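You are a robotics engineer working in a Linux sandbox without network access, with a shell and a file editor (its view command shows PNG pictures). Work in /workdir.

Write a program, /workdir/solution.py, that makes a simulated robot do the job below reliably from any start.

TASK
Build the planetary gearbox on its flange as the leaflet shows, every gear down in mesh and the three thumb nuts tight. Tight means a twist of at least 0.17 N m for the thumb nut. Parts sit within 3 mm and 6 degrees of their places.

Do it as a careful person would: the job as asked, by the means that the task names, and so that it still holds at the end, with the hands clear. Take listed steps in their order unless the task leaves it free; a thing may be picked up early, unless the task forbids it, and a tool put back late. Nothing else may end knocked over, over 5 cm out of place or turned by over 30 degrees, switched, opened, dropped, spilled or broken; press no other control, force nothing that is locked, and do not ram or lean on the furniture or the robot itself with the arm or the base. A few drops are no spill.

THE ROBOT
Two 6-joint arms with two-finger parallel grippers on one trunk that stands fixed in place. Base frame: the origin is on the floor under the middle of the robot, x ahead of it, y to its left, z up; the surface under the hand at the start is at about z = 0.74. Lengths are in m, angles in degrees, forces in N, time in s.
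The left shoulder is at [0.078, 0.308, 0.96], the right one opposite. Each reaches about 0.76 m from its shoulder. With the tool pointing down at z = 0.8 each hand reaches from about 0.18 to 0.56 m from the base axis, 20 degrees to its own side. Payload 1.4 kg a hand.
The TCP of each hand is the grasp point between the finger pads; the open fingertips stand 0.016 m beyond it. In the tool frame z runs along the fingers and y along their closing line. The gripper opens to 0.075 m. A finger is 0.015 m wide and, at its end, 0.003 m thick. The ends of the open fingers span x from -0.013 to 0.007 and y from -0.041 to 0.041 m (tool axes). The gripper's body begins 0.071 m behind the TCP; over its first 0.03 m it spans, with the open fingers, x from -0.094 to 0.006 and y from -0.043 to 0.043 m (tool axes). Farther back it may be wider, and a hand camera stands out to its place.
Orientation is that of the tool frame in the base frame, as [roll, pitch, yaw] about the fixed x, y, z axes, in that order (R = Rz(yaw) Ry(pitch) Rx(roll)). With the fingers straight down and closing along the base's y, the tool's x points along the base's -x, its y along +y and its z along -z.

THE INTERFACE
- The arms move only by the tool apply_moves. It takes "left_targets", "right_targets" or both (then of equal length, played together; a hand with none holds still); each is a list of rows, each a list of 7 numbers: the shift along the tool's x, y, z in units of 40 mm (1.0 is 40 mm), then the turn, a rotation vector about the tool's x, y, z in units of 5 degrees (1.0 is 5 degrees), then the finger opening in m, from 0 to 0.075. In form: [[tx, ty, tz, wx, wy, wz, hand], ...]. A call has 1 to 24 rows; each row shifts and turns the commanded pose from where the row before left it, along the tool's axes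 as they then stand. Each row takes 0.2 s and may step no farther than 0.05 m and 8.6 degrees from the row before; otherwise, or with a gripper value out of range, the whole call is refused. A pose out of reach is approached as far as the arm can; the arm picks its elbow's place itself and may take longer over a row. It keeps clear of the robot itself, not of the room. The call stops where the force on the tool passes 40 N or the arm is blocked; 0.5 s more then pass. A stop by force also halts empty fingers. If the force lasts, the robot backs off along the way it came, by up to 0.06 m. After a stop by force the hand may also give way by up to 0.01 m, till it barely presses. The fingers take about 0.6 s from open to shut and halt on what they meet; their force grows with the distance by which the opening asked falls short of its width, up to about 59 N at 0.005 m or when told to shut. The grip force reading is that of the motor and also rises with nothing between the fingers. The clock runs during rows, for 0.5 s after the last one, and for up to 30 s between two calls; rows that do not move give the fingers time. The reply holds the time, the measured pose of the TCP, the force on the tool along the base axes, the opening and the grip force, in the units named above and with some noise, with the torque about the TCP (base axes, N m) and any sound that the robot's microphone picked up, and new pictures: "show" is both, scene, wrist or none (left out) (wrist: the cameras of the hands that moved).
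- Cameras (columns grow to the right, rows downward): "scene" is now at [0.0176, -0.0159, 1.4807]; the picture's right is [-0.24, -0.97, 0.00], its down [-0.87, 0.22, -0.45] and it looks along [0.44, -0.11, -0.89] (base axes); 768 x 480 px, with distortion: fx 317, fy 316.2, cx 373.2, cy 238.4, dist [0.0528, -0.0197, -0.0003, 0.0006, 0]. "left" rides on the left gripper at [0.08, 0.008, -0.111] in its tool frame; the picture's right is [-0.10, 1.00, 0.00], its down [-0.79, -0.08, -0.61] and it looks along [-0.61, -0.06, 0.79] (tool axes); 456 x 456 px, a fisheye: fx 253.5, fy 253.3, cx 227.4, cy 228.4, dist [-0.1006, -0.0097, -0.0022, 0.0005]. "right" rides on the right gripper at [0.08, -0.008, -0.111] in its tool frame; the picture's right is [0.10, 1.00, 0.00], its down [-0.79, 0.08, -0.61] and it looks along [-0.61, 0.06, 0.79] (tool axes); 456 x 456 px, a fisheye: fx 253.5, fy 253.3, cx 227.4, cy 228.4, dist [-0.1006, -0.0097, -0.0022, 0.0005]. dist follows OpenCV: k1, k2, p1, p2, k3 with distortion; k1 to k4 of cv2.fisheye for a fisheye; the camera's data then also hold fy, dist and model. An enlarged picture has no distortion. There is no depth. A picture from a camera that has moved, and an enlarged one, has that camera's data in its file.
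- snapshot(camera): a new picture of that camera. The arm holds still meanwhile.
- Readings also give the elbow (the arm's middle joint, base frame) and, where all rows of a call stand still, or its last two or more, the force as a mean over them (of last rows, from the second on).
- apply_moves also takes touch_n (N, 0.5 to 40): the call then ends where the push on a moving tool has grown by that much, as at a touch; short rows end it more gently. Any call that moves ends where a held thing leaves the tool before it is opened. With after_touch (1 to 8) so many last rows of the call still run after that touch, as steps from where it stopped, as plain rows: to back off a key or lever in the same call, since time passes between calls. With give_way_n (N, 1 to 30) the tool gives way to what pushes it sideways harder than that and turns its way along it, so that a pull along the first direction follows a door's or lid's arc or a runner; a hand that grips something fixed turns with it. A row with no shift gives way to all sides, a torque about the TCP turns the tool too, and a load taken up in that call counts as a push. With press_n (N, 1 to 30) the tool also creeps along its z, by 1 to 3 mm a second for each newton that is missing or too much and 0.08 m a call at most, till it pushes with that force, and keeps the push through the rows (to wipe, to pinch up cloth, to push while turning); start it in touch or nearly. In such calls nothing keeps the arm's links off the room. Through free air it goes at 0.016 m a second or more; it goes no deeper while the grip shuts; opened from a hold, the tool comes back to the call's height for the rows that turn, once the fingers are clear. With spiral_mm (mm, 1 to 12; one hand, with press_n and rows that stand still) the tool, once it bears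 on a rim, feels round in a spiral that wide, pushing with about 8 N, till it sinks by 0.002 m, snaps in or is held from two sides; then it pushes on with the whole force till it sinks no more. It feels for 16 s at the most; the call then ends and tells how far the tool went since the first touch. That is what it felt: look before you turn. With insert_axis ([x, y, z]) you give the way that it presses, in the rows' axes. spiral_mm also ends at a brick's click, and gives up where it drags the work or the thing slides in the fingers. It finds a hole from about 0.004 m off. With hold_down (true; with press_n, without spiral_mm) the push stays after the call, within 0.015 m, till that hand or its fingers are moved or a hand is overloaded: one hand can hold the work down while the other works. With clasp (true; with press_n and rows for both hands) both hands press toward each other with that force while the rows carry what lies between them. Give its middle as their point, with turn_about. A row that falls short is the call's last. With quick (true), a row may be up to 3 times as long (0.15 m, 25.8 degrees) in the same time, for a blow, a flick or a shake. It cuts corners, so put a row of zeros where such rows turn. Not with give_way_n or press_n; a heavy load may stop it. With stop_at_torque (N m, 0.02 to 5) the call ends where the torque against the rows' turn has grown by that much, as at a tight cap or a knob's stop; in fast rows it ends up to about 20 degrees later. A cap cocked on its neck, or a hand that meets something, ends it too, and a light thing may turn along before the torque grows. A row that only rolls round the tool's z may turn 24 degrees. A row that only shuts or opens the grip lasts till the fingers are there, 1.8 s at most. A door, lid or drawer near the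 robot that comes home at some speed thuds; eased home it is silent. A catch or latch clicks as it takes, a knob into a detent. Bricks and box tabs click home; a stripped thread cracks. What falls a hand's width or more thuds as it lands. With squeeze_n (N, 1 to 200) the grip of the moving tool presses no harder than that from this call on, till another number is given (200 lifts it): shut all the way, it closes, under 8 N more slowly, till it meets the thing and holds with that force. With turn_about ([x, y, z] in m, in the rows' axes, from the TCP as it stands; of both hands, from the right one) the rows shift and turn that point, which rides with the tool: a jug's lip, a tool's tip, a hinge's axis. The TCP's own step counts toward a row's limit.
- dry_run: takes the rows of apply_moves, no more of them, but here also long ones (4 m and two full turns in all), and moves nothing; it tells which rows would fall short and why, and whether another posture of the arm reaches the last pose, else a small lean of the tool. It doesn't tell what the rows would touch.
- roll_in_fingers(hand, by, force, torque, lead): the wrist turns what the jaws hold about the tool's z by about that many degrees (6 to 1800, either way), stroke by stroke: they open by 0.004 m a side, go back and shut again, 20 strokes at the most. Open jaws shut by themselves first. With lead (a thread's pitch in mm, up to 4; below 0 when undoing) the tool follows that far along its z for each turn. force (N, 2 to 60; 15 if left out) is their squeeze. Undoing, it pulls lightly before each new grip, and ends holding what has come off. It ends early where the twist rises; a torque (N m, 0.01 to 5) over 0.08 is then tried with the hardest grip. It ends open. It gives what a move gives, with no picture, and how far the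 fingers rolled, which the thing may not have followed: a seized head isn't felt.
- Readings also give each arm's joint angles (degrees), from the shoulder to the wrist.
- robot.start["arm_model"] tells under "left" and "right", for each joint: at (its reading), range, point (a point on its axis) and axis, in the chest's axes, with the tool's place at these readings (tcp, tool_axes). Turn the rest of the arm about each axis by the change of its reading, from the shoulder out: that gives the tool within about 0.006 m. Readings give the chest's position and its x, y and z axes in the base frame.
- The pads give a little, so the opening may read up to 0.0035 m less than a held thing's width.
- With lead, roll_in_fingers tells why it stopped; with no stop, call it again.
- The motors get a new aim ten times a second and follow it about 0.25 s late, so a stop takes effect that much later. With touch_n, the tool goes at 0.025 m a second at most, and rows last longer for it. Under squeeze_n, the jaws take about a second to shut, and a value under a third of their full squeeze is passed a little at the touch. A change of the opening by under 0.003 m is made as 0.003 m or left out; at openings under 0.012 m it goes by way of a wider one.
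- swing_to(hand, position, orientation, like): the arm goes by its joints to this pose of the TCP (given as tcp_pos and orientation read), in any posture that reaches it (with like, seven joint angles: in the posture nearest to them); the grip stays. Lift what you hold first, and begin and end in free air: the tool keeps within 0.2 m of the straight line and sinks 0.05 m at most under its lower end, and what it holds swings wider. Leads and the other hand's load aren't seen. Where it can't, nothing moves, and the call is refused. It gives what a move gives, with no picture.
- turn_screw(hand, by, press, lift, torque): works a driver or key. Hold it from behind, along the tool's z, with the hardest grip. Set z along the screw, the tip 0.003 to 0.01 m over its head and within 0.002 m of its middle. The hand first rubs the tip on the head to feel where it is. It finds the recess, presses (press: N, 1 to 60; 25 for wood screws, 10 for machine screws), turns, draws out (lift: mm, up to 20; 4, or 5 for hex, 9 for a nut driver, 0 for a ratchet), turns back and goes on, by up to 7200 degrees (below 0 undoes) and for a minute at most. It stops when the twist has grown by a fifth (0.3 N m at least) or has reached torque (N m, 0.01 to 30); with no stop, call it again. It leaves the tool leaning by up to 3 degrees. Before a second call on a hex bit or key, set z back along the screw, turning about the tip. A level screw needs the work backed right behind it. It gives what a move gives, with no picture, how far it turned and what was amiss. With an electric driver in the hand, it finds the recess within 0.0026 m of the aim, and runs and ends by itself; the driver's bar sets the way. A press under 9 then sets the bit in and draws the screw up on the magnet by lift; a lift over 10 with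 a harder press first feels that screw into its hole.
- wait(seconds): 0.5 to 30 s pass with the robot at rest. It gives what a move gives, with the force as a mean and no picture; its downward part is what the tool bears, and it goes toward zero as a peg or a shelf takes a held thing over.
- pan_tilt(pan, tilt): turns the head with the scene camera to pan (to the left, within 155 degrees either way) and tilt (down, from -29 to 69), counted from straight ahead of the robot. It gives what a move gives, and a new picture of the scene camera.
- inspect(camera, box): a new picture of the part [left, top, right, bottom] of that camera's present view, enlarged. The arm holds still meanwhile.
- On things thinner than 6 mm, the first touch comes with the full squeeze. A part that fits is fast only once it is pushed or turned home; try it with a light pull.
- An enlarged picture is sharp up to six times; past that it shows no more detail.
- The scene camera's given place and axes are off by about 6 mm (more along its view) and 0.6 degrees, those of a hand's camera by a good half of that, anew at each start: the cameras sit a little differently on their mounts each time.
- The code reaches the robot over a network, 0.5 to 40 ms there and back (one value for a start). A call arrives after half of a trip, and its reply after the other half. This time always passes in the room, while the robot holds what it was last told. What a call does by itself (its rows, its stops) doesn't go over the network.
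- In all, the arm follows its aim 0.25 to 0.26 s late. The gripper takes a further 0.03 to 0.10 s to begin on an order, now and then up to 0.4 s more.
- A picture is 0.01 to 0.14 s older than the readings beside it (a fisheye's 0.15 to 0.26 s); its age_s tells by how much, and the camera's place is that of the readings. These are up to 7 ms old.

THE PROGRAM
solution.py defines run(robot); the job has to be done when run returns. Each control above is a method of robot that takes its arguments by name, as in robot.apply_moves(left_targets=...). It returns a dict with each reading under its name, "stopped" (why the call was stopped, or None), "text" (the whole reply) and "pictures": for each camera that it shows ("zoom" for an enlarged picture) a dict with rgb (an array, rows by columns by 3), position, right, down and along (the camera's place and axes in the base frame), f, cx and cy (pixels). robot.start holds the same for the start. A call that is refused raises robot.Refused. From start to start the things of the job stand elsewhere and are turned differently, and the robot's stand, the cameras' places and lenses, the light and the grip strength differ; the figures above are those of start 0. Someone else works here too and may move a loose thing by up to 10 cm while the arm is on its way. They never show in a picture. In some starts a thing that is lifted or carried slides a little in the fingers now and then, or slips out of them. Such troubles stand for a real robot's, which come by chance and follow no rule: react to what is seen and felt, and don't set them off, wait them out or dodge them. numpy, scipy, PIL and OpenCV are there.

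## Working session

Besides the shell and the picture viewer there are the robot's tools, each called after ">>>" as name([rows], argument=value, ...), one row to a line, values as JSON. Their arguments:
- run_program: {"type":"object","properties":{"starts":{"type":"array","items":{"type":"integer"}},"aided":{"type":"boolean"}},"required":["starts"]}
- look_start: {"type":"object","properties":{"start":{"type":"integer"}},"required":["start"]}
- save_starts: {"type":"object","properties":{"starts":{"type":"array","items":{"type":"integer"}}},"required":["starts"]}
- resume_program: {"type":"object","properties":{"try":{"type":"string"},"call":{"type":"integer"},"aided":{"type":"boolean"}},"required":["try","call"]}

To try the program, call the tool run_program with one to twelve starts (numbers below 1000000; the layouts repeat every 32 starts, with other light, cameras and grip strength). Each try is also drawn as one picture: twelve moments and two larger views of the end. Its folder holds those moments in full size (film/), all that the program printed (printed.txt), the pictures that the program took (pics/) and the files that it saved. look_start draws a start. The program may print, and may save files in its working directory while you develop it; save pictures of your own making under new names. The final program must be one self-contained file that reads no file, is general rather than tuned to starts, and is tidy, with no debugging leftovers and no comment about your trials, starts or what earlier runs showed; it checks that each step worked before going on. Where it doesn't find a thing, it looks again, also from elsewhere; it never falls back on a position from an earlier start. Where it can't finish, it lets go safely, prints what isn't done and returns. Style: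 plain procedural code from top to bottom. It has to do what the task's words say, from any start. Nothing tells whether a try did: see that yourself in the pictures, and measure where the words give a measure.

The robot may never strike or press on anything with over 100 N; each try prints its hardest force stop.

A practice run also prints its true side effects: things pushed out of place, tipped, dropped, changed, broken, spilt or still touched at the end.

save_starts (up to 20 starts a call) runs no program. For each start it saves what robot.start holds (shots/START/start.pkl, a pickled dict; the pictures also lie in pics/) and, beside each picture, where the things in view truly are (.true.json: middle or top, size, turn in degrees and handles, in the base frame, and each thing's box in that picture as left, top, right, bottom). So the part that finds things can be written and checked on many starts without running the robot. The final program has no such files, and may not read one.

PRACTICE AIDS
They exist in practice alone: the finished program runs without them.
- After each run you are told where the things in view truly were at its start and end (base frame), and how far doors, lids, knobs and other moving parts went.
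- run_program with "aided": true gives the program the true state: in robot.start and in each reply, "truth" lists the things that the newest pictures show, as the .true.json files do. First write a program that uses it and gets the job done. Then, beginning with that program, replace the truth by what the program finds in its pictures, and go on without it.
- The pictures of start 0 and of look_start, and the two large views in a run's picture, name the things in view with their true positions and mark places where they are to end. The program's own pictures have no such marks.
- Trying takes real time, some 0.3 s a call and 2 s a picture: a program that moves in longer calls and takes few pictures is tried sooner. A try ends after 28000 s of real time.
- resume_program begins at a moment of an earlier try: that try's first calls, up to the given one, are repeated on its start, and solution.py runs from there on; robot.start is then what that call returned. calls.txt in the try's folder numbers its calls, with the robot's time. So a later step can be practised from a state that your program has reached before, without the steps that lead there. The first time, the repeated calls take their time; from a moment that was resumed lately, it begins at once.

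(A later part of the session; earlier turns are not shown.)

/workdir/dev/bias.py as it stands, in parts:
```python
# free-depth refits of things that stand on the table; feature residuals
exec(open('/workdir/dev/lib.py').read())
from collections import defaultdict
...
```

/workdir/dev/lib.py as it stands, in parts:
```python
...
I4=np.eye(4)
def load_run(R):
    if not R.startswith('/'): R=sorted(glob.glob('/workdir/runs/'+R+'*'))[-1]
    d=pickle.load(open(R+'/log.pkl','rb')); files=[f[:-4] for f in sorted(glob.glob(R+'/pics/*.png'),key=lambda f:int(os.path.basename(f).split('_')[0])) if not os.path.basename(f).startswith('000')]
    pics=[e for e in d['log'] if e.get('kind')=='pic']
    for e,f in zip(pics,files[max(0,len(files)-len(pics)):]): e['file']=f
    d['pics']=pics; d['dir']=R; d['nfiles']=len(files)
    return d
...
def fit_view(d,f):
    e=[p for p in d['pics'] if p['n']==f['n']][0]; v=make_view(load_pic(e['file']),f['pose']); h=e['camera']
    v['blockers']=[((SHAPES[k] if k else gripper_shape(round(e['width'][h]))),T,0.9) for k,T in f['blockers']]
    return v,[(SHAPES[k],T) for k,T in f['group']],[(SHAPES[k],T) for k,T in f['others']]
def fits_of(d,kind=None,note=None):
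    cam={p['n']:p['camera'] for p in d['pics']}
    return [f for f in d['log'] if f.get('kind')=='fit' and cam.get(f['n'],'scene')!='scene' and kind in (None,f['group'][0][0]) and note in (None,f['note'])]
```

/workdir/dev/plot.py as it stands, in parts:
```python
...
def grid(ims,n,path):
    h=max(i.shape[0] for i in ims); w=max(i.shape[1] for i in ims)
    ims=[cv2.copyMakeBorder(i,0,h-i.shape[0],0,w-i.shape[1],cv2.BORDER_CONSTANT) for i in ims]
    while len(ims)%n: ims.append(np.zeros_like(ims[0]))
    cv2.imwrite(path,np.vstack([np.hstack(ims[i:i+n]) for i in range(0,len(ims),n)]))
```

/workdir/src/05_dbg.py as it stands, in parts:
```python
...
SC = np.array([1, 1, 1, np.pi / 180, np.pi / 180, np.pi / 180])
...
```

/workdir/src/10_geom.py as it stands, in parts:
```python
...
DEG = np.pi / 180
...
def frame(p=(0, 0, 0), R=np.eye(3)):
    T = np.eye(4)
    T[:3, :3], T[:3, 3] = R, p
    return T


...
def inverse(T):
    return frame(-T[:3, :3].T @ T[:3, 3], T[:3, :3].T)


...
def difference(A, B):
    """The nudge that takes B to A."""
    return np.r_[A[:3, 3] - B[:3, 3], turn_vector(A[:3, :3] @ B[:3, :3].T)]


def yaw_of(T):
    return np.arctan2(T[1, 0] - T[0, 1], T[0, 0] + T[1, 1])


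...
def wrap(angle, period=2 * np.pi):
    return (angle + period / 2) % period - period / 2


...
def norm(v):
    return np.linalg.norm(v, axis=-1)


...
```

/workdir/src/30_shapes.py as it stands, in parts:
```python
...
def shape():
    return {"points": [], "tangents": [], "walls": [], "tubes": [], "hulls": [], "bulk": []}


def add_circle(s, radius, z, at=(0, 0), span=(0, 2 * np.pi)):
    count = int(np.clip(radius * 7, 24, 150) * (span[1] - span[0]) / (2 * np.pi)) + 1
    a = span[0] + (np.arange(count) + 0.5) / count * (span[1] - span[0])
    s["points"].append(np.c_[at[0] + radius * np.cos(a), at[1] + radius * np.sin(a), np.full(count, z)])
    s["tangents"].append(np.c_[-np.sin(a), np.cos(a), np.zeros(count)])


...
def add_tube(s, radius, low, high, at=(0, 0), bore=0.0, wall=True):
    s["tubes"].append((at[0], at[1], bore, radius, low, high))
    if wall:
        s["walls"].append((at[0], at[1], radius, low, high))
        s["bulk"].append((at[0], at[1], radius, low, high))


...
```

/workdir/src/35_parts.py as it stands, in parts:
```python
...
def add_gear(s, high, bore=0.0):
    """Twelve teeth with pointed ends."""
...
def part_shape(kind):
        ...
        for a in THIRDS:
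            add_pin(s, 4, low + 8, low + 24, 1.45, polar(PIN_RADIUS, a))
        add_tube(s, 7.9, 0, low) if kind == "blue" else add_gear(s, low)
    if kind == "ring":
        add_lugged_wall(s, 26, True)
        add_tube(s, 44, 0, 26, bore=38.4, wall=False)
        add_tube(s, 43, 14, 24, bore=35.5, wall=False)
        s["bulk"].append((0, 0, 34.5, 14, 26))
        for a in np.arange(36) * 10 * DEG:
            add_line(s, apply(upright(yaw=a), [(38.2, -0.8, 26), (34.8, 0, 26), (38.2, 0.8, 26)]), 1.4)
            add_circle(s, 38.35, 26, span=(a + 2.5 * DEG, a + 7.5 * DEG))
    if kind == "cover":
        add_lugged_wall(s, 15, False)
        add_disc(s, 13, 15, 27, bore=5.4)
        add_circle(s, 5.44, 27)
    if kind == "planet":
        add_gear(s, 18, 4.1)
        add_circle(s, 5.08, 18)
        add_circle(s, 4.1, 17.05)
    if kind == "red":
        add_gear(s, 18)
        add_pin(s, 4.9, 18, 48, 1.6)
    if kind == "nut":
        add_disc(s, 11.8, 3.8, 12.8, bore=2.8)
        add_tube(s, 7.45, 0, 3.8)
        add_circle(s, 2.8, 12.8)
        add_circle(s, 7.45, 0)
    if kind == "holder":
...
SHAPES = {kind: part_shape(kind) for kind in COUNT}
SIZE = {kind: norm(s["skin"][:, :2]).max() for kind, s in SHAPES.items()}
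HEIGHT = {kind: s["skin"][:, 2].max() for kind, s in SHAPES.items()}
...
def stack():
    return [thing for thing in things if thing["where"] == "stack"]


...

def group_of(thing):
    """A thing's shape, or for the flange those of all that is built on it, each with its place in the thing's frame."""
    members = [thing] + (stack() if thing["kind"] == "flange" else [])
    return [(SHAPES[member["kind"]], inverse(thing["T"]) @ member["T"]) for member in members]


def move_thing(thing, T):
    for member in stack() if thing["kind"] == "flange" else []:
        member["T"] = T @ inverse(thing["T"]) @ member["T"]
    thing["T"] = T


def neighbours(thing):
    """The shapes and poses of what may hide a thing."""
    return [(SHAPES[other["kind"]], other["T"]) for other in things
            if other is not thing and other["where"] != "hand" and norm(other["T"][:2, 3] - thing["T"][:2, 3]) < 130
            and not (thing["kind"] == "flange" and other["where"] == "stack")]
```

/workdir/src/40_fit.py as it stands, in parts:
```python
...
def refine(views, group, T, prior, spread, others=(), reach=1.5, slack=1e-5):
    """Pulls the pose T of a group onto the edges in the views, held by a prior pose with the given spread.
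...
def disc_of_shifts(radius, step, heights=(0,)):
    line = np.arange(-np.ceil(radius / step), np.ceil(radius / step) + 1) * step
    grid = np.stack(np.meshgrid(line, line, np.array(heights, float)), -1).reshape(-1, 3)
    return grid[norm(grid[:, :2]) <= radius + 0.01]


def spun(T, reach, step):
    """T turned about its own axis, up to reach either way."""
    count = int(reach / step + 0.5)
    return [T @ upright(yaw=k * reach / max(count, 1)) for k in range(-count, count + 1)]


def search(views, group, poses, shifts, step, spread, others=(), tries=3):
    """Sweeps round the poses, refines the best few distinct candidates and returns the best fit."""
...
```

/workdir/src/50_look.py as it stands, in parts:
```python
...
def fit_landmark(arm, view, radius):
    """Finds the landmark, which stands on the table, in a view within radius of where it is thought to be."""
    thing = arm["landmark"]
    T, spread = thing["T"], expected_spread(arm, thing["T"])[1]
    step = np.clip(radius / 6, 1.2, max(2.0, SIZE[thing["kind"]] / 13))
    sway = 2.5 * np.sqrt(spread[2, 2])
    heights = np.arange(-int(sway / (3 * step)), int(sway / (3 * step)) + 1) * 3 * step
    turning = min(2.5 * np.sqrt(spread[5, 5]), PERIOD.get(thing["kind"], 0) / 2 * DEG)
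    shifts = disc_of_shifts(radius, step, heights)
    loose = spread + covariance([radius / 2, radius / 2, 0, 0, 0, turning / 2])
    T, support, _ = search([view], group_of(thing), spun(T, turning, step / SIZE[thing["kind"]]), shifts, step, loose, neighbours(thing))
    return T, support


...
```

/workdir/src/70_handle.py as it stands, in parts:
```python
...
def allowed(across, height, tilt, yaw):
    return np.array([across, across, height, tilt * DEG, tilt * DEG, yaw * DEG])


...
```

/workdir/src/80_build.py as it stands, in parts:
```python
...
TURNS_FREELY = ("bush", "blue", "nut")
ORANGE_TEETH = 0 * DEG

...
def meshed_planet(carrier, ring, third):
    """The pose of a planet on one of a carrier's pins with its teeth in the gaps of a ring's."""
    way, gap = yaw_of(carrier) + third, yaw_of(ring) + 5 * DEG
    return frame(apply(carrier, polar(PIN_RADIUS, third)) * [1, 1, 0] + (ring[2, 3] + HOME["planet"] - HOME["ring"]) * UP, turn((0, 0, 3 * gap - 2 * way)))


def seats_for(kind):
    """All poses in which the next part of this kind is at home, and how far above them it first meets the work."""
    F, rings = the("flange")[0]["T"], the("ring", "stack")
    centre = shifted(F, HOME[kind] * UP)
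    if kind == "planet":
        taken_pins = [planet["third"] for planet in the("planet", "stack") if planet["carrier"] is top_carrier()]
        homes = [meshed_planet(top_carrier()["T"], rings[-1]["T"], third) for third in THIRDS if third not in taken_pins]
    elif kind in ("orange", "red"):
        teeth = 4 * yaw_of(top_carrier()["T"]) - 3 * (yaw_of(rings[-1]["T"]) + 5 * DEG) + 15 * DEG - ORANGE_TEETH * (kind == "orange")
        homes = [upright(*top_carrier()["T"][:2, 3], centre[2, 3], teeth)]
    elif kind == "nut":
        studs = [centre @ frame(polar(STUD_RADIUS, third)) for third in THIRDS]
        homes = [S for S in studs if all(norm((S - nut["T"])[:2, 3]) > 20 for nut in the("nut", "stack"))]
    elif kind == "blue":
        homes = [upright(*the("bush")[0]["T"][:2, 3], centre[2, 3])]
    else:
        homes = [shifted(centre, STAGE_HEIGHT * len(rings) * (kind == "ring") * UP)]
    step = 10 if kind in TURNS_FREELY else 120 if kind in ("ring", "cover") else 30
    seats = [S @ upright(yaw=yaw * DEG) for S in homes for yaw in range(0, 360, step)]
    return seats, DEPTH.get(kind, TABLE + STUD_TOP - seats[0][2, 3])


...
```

View /tmp/p.png

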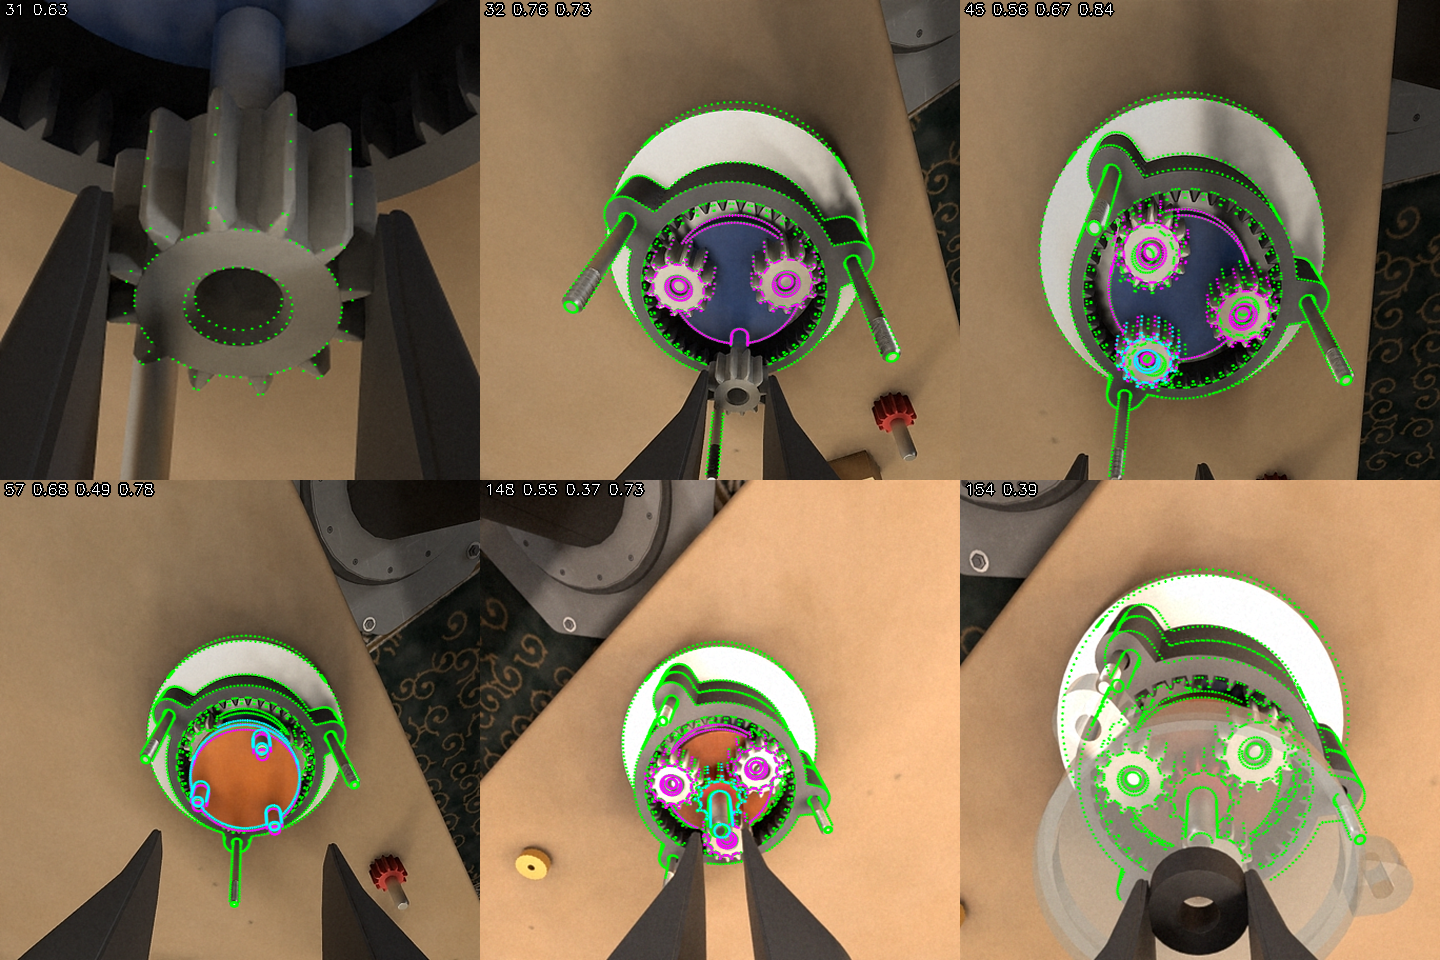

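```bash
cd /workdir; cat > dev/crop.py <<'EOF'
# usage: crop.py RUN ncols size n:x0,y0,w[:p] ...  (crop in fractions of the picture)
import sys
exec(open('/workdir/dev/lib.py').read())
d=load_run(sys.argv[1]); ncols=int(sys.argv[2]); size=int(sys.argv[3]); pics={e['n']:e for e in d['pics']}; ims=[]
for a in sys.argv[4:]:
    a=a.split(':'); n=int(a[0]); x0,y0,w=map(float,a[1].split(',')); im=cv2.imread(pics[n]['file']+'.png'); W=im.shape[1]; k=size/(w*W)
    im=cv2.warpAffine(im,np.array([[k,0,-x0*W*k],[0,k,-y0*W*k]]),(size,size),flags=cv2.INTER_CUBIC)
    im=(255*(im/255.)**(0.7 if im.mean()<110 else 1)).astype(np.uint8)
    for j,f in enumerate([f for f in d['log'] if f.get('kind')=='fit' and f['n']==n]):
        if len(a)<3 or str(j) in a[2]:
            for u in f['pixels']: cv2.circle(im,(int((u[0]-x0*W)*k*8),int((u[1]-y0*W)*k*8)),7,[(0,255,0),(255,0,255),(255,255,0),(0,0,255)][j%4],-1,cv2.LINE_AA,3)
    cv2.putText(im,str(n),(4,14),0,.5,(255,255,255),1); ims.append(im)
grid(ims,ncols,'/tmp/p.png')
EOF
python3 dev/crop.py 013 3 500 32:.28,.4,.52:p 44:.28,.38,.52:p 45:.2,.35,.52:p 32:.28,.4,.52:01 44:.28,.38,.52:01 45:.2,.35,.52:1; grep -E 'p(2[5-9]|3[0-9]|4[0-5]) ' runs/013_start3/log.txt | grep -E 'carrier|hold|locate' | cut -c1-140
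```

```text
 538.1 p25  hold planet sup 0.64 change [ 0.01  0.05  0.06  0.18 -0.01  0.17] tilt 0.19
 541.6 p26  hold planet sup 0.60 change [ 0.1   0.04 -0.08 -0.01  0.09 -0.24] tilt 0.49
 546.8 p27  hold planet sup 0.60 change [-0.26 -0.25  0.25  0.27  0.08 -0.29] tilt 0.66
 546.8 p28  locate right flange sup 0.80 miss [-0.23 -1.75  0.15  0.03  0.04  0.25] surprise 0.48 radius 12.66
 546.8 p28     carrier 0.73 [-0.05 -0.09  0.07 -0.19  0.17 -0.09]
 553.0 p29  hold planet sup 0.62 change [ 0.03 -0.05  0.06 -0.05 -0.19  0.02] tilt 1.00
 553.0 p30  locate right flange sup 0.76 miss [-0.8   0.82  0.49  0.05 -0.06  0.09] surprise 1.70 radius 4.00
 553.0 p30     carrier 0.74 [-0.06 -0.05  0.09 -0.2   0.21  0.12]
 560.9 p31  hold planet sup 0.63 change [-0.05 -0.09  0.07 -0.03 -0.   -0.  ] tilt 0.96
 560.9 p32  locate right flange sup 0.76 miss [ 0.08  0.28  0.22  0.07 -0.01 -0.05] surprise 0.37 radius 4.00
 560.9 p32     carrier 0.73 [-0.03 -0.02  0.08 -0.23  0.21  0.04]
 584.7 p33  hold planet sup 0.61 change [ 0.06  0.11 -0.01  0.27 -0.17  0.08] tilt 0.60
 584.7 p34  locate right flange sup 0.70 miss [-0.17  0.1   0.27  0.05 -0.05  0.01] surprise 0.57 radius 4.00
 584.7 p34     carrier 0.69 [ 0.3  -0.05  0.04 -0.09  0.28 -3.02]
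 588.3 p35  hold planet sup 0.67 change [ 0.02  0.03 -0.    0.11 -0.07  0.04] tilt 0.76
 588.3 p36  locate right flange sup 0.75 miss [-1.08  0.72  0.02  0.03  0.02  0.09] surprise 1.78 radius 4.00
 588.3 p36     carrier 0.67 [ 0.02 -0.01 -0.03 -0.15  0.15  0.05]
 599.0 p37  hold planet sup 0.68 change [ 0.04 -0.01  0.01  0.   -0.17 -0.  ] tilt 1.22
 599.0 p38  locate right flange sup 0.76 miss [ 0.5  -0.27  0.19  0.04 -0.   -0.05] surprise 0.56 radius 4.00
 599.0 p38     carrier 0.69 [ 0.   -0.02 -0.01 -0.14  0.15  0.03]
 625.1 p39  hold planet sup 0.66 change [-0.01  0.06 -0.04  0.1   0.1   0.09] tilt 0.24
 625.1 p40  locate right flange sup 0.67 miss [-0.07  0.1   0.04  0.03 -0.01  0.04] surprise 0.10 radius 4.00
 625.1 p40     carrier 0.69 [-0.12  0.09  0.02 -0.2   0.1  -7.06]
 628.8 p41  hold planet sup 0.66 change [ 0.05  0.13 -0.05  0.29 -0.09 -0.02] tilt 0.84
 628.8 p42  locate right flange sup 0.75 miss [-0.11  0.24  0.18  0.04  0.07  0.05] surprise 0.53 radius 4.00
 628.8 p42     carrier 0.73 [ 0.05 -0.03 -0.01 -0.26  0.03 -0.19]
 635.3 p43  hold planet sup 0.64 change [ 0.01  0.09 -0.08  0.07  0.01  0.03] tilt 0.83
 635.3 p44  locate right flange sup 0.75 miss [ 0.36 -0.16  0.23  0.07  0.05 -0.04] surprise 0.89 radius 4.00
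 635.3 p44     carrier 0.69 [-0.01  0.02  0.02 -0.18  0.05  0.16]
 666.8 p45  locate right flange sup 0.56 miss [0.55 0.29 0.16 0.12 0.03 0.24] surprise 3.47 radius 4.00
 666.8 p45     carrier 0.67 [ 0.25 -0.26  0.03 -0.17  0.1  -5.85]
```

View /tmp/p.png

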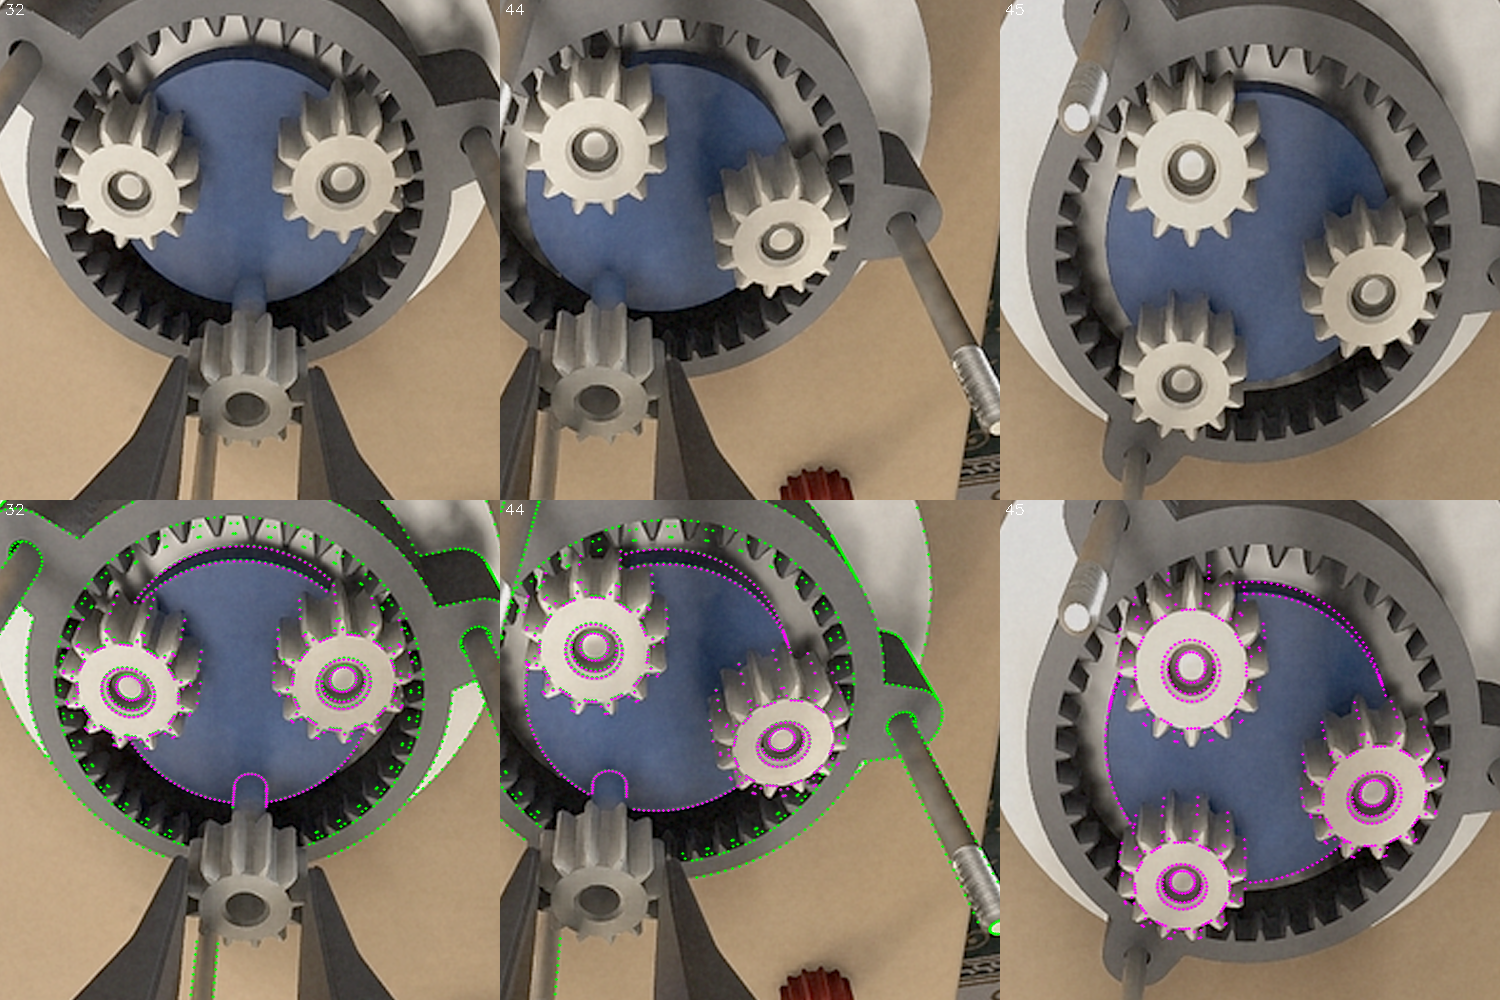

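```bash
cd /workdir; python3 dev/crop.py 013 2 700 32:.42,.4,.25:0 11:.38,.35,.25:0; cat > /tmp/a.py <<'EOF'
exec(open('/workdir/dev/lib.py').read())
d=load_run('013')
# each planet's yaw relative to the model, in every picture of the work
for f in fits_of(d):
    if f['group'][0][0] in('blue','orange') and len(f['group'])>1 and f['note']=='':
        v,g,o=fit_view(d,f); out=[]
        for k in range(1,len(g)):
            U=f['T']@g[k][1]; oo=o+[(s,f['T']@p) for j,(s,p) in enumerate(g) if j!=k]
            T,s,_=search([v],[(g[k][0],I4)],spun(U,15*DEG,2.5*DEG),np.zeros((1,3)),.7,allowed(.5,.3,.5,3),oo,tries=2)
            out.append('%5.1f(%.2f)'%(wrap(yaw_of(T)-yaw_of(U),30*DEG)/DEG,s))
        print(f['n'],f['group'][0][0],'%.1f'%(yaw_of(f['T'])/DEG),*out)
EOF
python3 /tmp/a.py
```

```text
11 blue -57.8   3.5(0.71)
17 blue -57.6  -0.0(0.70)
19 blue -57.7   3.8(0.91)
21 blue -57.7   4.2(0.89)
22 blue -59.8   1.6(0.79)  -6.5(0.70)
28 blue -59.8   5.0(0.75)  -4.8(0.78)
30 blue -59.6   3.1(0.84)  -4.7(0.85)
32 blue -59.6   3.9(0.84)  -4.3(0.83)
34 blue -62.6   5.2(0.82)  -9.9(0.85)
36 blue -62.5   5.3(0.82) -10.1(0.84)
38 blue -62.6   5.4(0.83) -10.2(0.84)
40 blue -69.6   3.1(0.82) -14.1(0.86)
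42 blue -69.7   0.1(0.81)  13.3(0.83)
44 blue -69.6   3.8(0.81) -12.6(0.83)
45 blue -75.4  12.2(0.79)  -4.7(0.81)  -7.7(0.83)
51 blue -75.1  12.8(0.79)  -5.0(0.78)  -7.4(0.83)
53 blue -75.4   9.0(0.83)  -9.4(0.88) -15.0(0.00)
55 blue -75.4   8.1(0.86)  -9.6(0.85)  15.0(0.00)
84 orange 93.6  -2.5(0.83)
91 orange 93.6  15.0(0.00)
93 orange 93.3  -2.6(0.72)
94 orange 94.6  -1.7(0.72)   3.3(0.69)
102 orange 94.8   1.9(0.68)   2.3(0.85)
104 orange 94.8  -2.3(0.90)   2.8(0.88)
106 orange 94.9  -4.6(0.91)   3.1(0.87)
108 orange 94.9  -4.7(0.93)   2.8(0.87)
110 orange 94.9  -4.4(0.91)   4.0(0.86)
112 orange 95.0  -4.8(0.87)   3.9(0.87)
114 orange 94.9  -4.4(0.92)   4.0(0.87)
116 orange 94.9 -10.2(0.94)   0.4(0.86)
118 orange 94.9 -10.2(0.83)   0.2(0.88)
120 orange 94.9 -11.8(0.95)   0.4(0.85)
122 orange 95.0  -5.6(0.95)   5.0(0.86)
124 orange 95.0  -5.5(0.95)   5.3(0.85)
126 orange 95.0 -11.8(0.94)   1.5(0.85)
128 orange 95.0  -5.9(0.95)   5.1(0.88)
130 orange 94.9 -11.9(0.91)   1.2(0.87)
132 orange 93.2   9.6(0.46)  -2.6(0.46)  14.7(0.41)
138 orange 85.8   0.0(0.00)   7.7(0.48)  -7.0(0.36)
140 orange 84.1  15.0(0.00)  10.4(0.34) -12.5(0.34)
142 orange 85.1  15.0(0.00)   7.5(0.34) -10.4(0.37)
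144 orange 84.4 -15.0(0.00)  -2.8(0.36)  -5.0(0.36)
146 orange 85.7 -12.5(0.00)   5.9(0.36)  -7.5(0.40)
148 orange 92.6  14.7(0.47)   2.4(0.35)   8.1(0.41)
```

View /tmp/p.png

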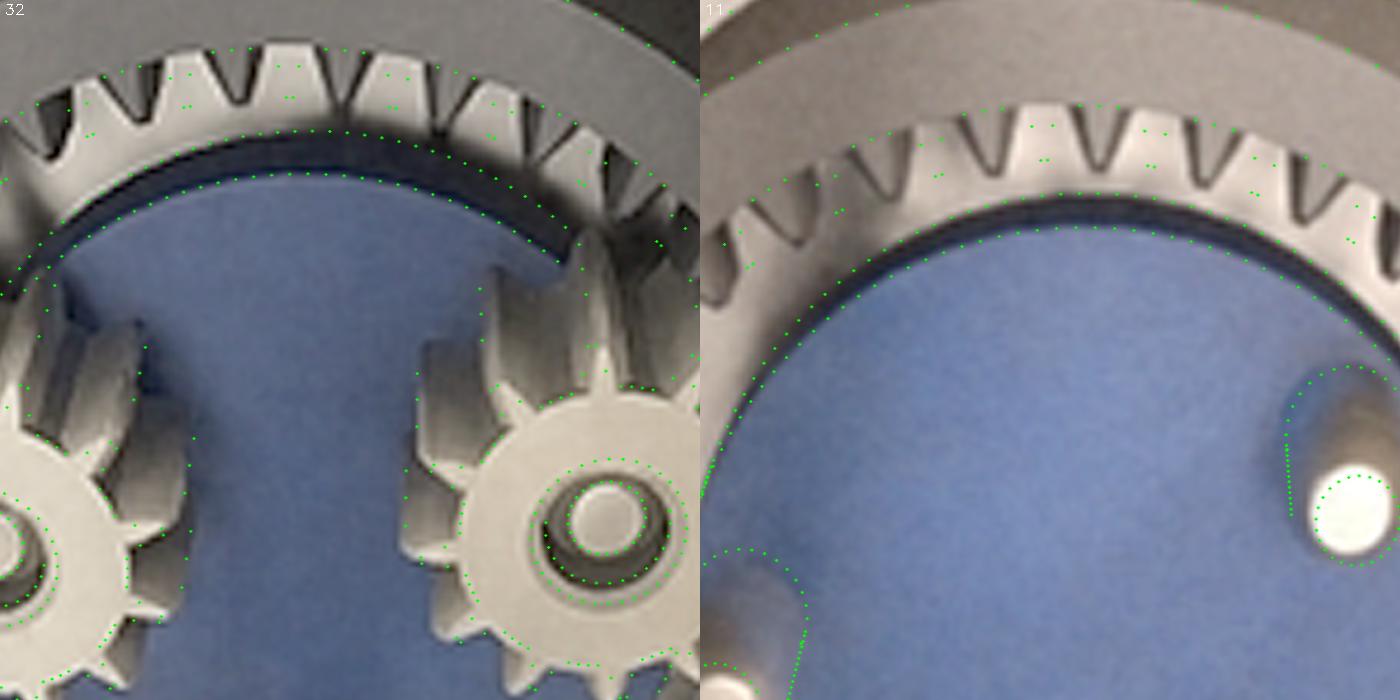

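```bash
cd /workdir; cat > /tmp/a.py <<'EOF'
exec(open('/workdir/dev/lib.py').read())
d=load_run('013'); prev=None
for e in d['log']:
    if e['kind']=='move':
        p=e['path']
        if len(p)==6 and np.ptp(p[:,[0,2,3,4,5]],axis=0).max()<1e-9 and np.ptp(p[:,1])>1e-3 and prev is not None:
            print(e['hand'][0],'%.0f'%e['t'],'dq',(e['q']-prev['q'])/DEG,' lead before',(prev['path'][-1]-prev['q'])/DEG,' after',(p[-1]-e['q'])/DEG)
        prev=e
T=[e for e in d['log'] if e['kind']=='trim']
W=np.array([e['want'] for e in T])/DEG; G=np.array([e['got'] for e in T])/DEG
for j in range(6):
    for lo,hi in((0,1e-6),(1e-6,.15),(.15,.3),(.3,.45),(.45,3)):
        m=(np.abs(W[:,j])>=lo)&(np.abs(W[:,j])<hi)
        if m.sum()>2:
            s=np.sign(W[m,j]) if lo else 1
            print('j',j+1,lo,hi,m.sum(),'want %.2f got %.2f +- %.2f'%((W[m,j]*s).mean(),(G[m,j]*s).mean(),((G[m,j]-W[m,j])*s).std()))
EOF
python3 /tmp/a.py
```

```text
l 452 dq [-0.07  1.27 -0.03  0.06  0.1  -0.01]  lead before [ 0.18 -0.18 -0.16 -0.1   0.03  0.24]  after [ 0.22  1.66 -0.13 -0.16 -0.14  0.22]
l 506 dq [ 0.03  1.31 -0.   -0.    0.11 -0.03]  lead before [ 0.21 -0.11 -0.18 -0.08 -0.03  0.3 ]  after [ 0.14  1.55 -0.17 -0.09 -0.14  0.23]
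r 564 dq [ 0.04  1.18 -0.    0.05  0.03  0.03]  lead before [-0.13  0.02 -0.4   0.08  0.05 -0.01]  after [-0.18  1.61 -0.39 -0.01  0.05 -0.03]
r 604 dq [ 0.02  0.99 -0.    0.01 -0.01  0.01]  lead before [-0.12  0.   -0.39  0.03  0.12 -0.13]  after [-0.16  1.68 -0.37  0.05  0.11  0.01]
r 640 dq [-0.01  1.02 -0.05  0.03 -0.04 -0.02]  lead before [-0.14 -0.15 -0.15 -0.07  0.06 -0.01]  after [-0.13  1.55 -0.11 -0.09  0.16  0.03]
r 707 dq [ 0.1   0.72 -0.01  0.02  0.08  0.05]  lead before [-0.26 -0.21 -0.03 -0.09 -0.    0.01]  after [-0.26  1.46 -0.01 -0.15  0.04 -0.05]
l 796 dq [ 0.01  1.03 -0.02  0.09  0.   -0.08]  lead before [ 0.14 -0.55  0.2  -0.27 -0.04  0.33]  after [ 0.17  1.16  0.23 -0.35 -0.03  0.32]
l 829 dq [ 0.04  1.14 -0.02  0.01  0.05 -0.01]  lead before [ 0.2  -0.56  0.14 -0.23  0.05  0.27]  after [ 0.12  1.12  0.16 -0.23 -0.1   0.26]
r 901 dq [ 0.03  1.51 -0.05  0.05  0.06  0.03]  lead before [-0.1  -0.16  0.07 -0.32  0.    0.02]  after [-0.11  1.14  0.06 -0.32  0.06  0.01]
l 957 dq [ 0.03  1.32 -0.03  0.08  0.08  0.01]  lead before [ 0.11 -0.67  0.21 -0.17  0.01  0.13]  after [ 0.08  1.05  0.21 -0.31 -0.12  0.1 ]
r 1011 dq [ 0.09  0.39 -0.12  0.17  0.07 -0.02]  lead before [-0.09 -0.17 -0.05 -0.31 -0.   -0.04]  after [-0.2   1.98  0.05 -0.42 -0.01  0.01]
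r 1070 dq [ 0.08  0.75 -0.14  0.14  0.12  0.  ]  lead before [-0.06 -0.15 -0.06 -0.21  0.06  0.08]  after [-0.2   1.95  0.08 -0.35 -0.07 -0.04]
r 1134 dq [ 0.09  0.94 -0.05  0.13  0.11 -0.01]  lead before [-0.07 -0.1  -0.07 -0.15  0.16 -0.01]  after [-0.21  1.97  0.04 -0.37 -0.07 -0.02]
r 1171 dq [-0.07  1.42 -0.05  0.04  0.02 -0.07]  lead before [-0.08 -0.18  0.09 -0.22  0.09 -0.21]  after [-0.05  1.13  0.14 -0.28  0.06  0.07]
l 1253 dq [ 0.03  0.97 -0.07  0.1   0.1   0.01]  lead before [ 0.14 -0.36  0.01 -0.07  0.06  0.22]  after [ 0.08  1.4   0.08 -0.17 -0.13  0.13]
j 1 0 1e-06 174 want 0.00 got -0.01 +- 0.06
j 1 0.15 0.3 3 want 0.22 got 0.05 +- 0.07
j 2 0 1e-06 178 want 0.00 got -0.00 +- 0.02
j 3 0 1e-06 168 want 0.00 got -0.01 +- 0.04
j 3 0.45 3 11 want 0.69 got 0.14 +- 0.33
j 4 0 1e-06 133 want 0.00 got 0.01 +- 0.05
j 4 1e-06 0.15 10 want 0.12 got 0.13 +- 0.10
j 4 0.15 0.3 20 want 0.21 got 0.23 +- 0.15
j 4 0.3 0.45 14 want 0.35 got 0.26 +- 0.22
j 5 0 1e-06 85 want 0.00 got -0.00 +- 0.03
j 5 1e-06 0.15 37 want 0.11 got 0.12 +- 0.10
j 5 0.15 0.3 42 want 0.21 got 0.23 +- 0.14
j 5 0.3 0.45 11 want 0.37 got 0.47 +- 0.10
j 5 0.45 3 4 want 0.60 got 0.75 +- 0.23
j 6 0 1e-06 47 want 0.00 got 0.01 +- 0.03
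j 6 1e-06 0.15 41 want 0.11 got 0.12 +- 0.13
j 6 0.15 0.3 49 want 0.22 got 0.27 +- 0.13
j 6 0.3 0.45 27 want 0.35 got 0.37 +- 0.16
j 6 0.45 3 15 want 0.75 got 0.74 +- 0.19
```

```bash
cd /workdir; cat > dev/ed.py <<'EOF'
def sub(f,a,b,n=1):
    f='/workdir/src/'+f; s=open(f).read(); assert s.count(a)>=1,(f,a); assert n==0 or s.count(a)==1,('many',f,a); open(f,'w').write(s.replace(a,b))
def cut(f,a,b,new):
    f='/workdir/src/'+f; s=open(f).read(); i=s.index(a); j=s.index(b,i+1) if b else len(s); open(f,'w').write(s[:i]+new+s[j:])
EOF
python3 - <<'EOF'
exec(open('dev/ed.py').read())
f='35_parts.py'
sub(f,'for a in np.arange(36) * 10 * DEG:','for a in np.arange(5, 360, 10) * DEG:')
sub(f,'''    if kind == "planet":
        add_gear(s, 18, 4.1)
''','''    if kind in ("planet", "planet's hub"):
        add_gear(s, 18, 4.1) if kind == "planet" else add_tube(s, 9.7, 0, 18, bore=4.1, wall=False)
''')
sub(f,'''        add_circle(s, 4.1, 17.05)
''','''        add_circle(s, 4.1, 17.05)
''')
sub(f,'SIZE = {kind','HUB = part_shape("planet\'s hub")\nSIZE = {kind')
cut(f,'def group_of','def move_thing','''def fixed_on(thing):
    return [member for member in stack() if thing["kind"] == "flange" and member["kind"] in ("bush", "ring", "cover")]


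def group_of(thing):
    """A thing's shape, for the flange also those of what is fixed on it, each with its place in the thing's frame."""
    return [(SHAPES[member["kind"]], inverse(thing["T"]) @ member["T"]) for member in [thing] + fixed_on(thing)]


''')
cut(f,'def neighbours',None,'''def neighbours(thing):
    """The shapes and poses of what may hide a thing."""
    return [(SHAPES[other["kind"]], other["T"]) for other in things
            if other["where"] != "hand" and norm(other["T"][:2, 3] - thing["T"][:2, 3]) < 130
            and not any(other is own for own in [thing] + fixed_on(thing))]
''')
f='80_build.py'
sub(f,'way, gap = yaw_of(carrier) + third, yaw_of(ring) + 5 * DEG','way, gap = yaw_of(carrier) + third, yaw_of(ring)')
sub(f,'3 * (yaw_of(rings[-1]["T"]) + 5 * DEG)','3 * yaw_of(rings[-1]["T"])')
sub(f,'ORANGE_TEETH = 0 * DEG','ORANGE_TEETH = 15 * DEG')
f='50_look.py'
sub(f,'''    T, support, _ = search([view], group_of(thing), spun(T, turning, step / SIZE[thing["kind"]]), shifts, step, loose, neighbours(thing))
    return T, support
''','''    fits = [refine([view], group_of(thing), T, T, loose, neighbours(thing), 2.0),
            search([view], group_of(thing), spun(T, turning, step / SIZE[thing["kind"]]), shifts, step, loose, neighbours(thing))]
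    return max(fits, key=lambda fit: fit[1])[:2]
''')
EOF
sed -n '/"planet", "planet/,+4p' src/35_parts.py; cat > /tmp/a.py <<'EOF'
exec(open('/workdir/dev/lib.py').read())
d=load_run('013')
for f in fits_of(d,'flange'):
    if f['n'] in (8,11,32,45,57,84,104,132,138,146,148,154,155):
        v,g,o=fit_view(d,f); keep=[x for x in g if x[0]['kind'] in('flange','bush','ring','cover')]; o=o+[(s,f['T']@p) for s,p in g if s['kind'] not in('flange','bush','ring','cover')]
        T,s,C=search([v],keep,spun(f['T'],4*DEG,1.2*DEG),disc_of_shifts(4,1.2),1.2,allowed(2,1,.3,3),o)
        print(f['n'],'%.2f -> %.2f'%(f['support'],s),difference(T,f['T'])/SC)
EOF
python3 /tmp/a.py
```

```text
    if kind in ("planet", "planet's hub"):
        add_gear(s, 18, 4.1) if kind == "planet" else add_tube(s, 9.7, 0, 18, bore=4.1, wall=False)
        add_circle(s, 5.08, 18)
        add_circle(s, 4.1, 17.05)
    if kind == "red":
8 0.81 -> 0.86 [ 0.03 -0.08 -0.02 -0.08 -0.01 -0.03]
11 0.73 -> 0.85 [-0.   -0.06  0.   -0.06 -0.   -0.05]
32 0.76 -> 0.89 [ 0.01  0.04 -0.1   0.05 -0.02 -0.  ]
45 0.56 -> 0.76 [ 0.07  0.59 -0.12  0.19  0.07  0.11]
57 0.68 -> 0.82 [-0.02  0.34 -0.31  0.11  0.14  0.07]
84 0.62 -> 0.72 [ 0.07  0.1  -0.03 -0.    0.1   0.95]
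104 0.66 -> 0.69 [-0.06 -0.04  0.11 -0.01  0.01  0.04]
132 0.57 -> 0.70 [ 0.03  0.02  0.06  0.03 -0.05 -0.07]
138 0.55 -> 0.73 [-0.03  0.06  0.05  0.06  0.01  0.  ]
146 0.55 -> 0.74 [-0.02  0.    0.03  0.    0.01 -0.02]
148 0.55 -> 0.74 [-0.   -0.09 -0.05 -0.1  -0.01 -0.07]
154 0.39 -> 0.67 [-1.59 -0.68  0.33 -0.11 -0.1   2.07]
155 0.53 -> 0.71 [ 0.02 -0.1   0.16 -0.13 -0.05 -0.  ]
```

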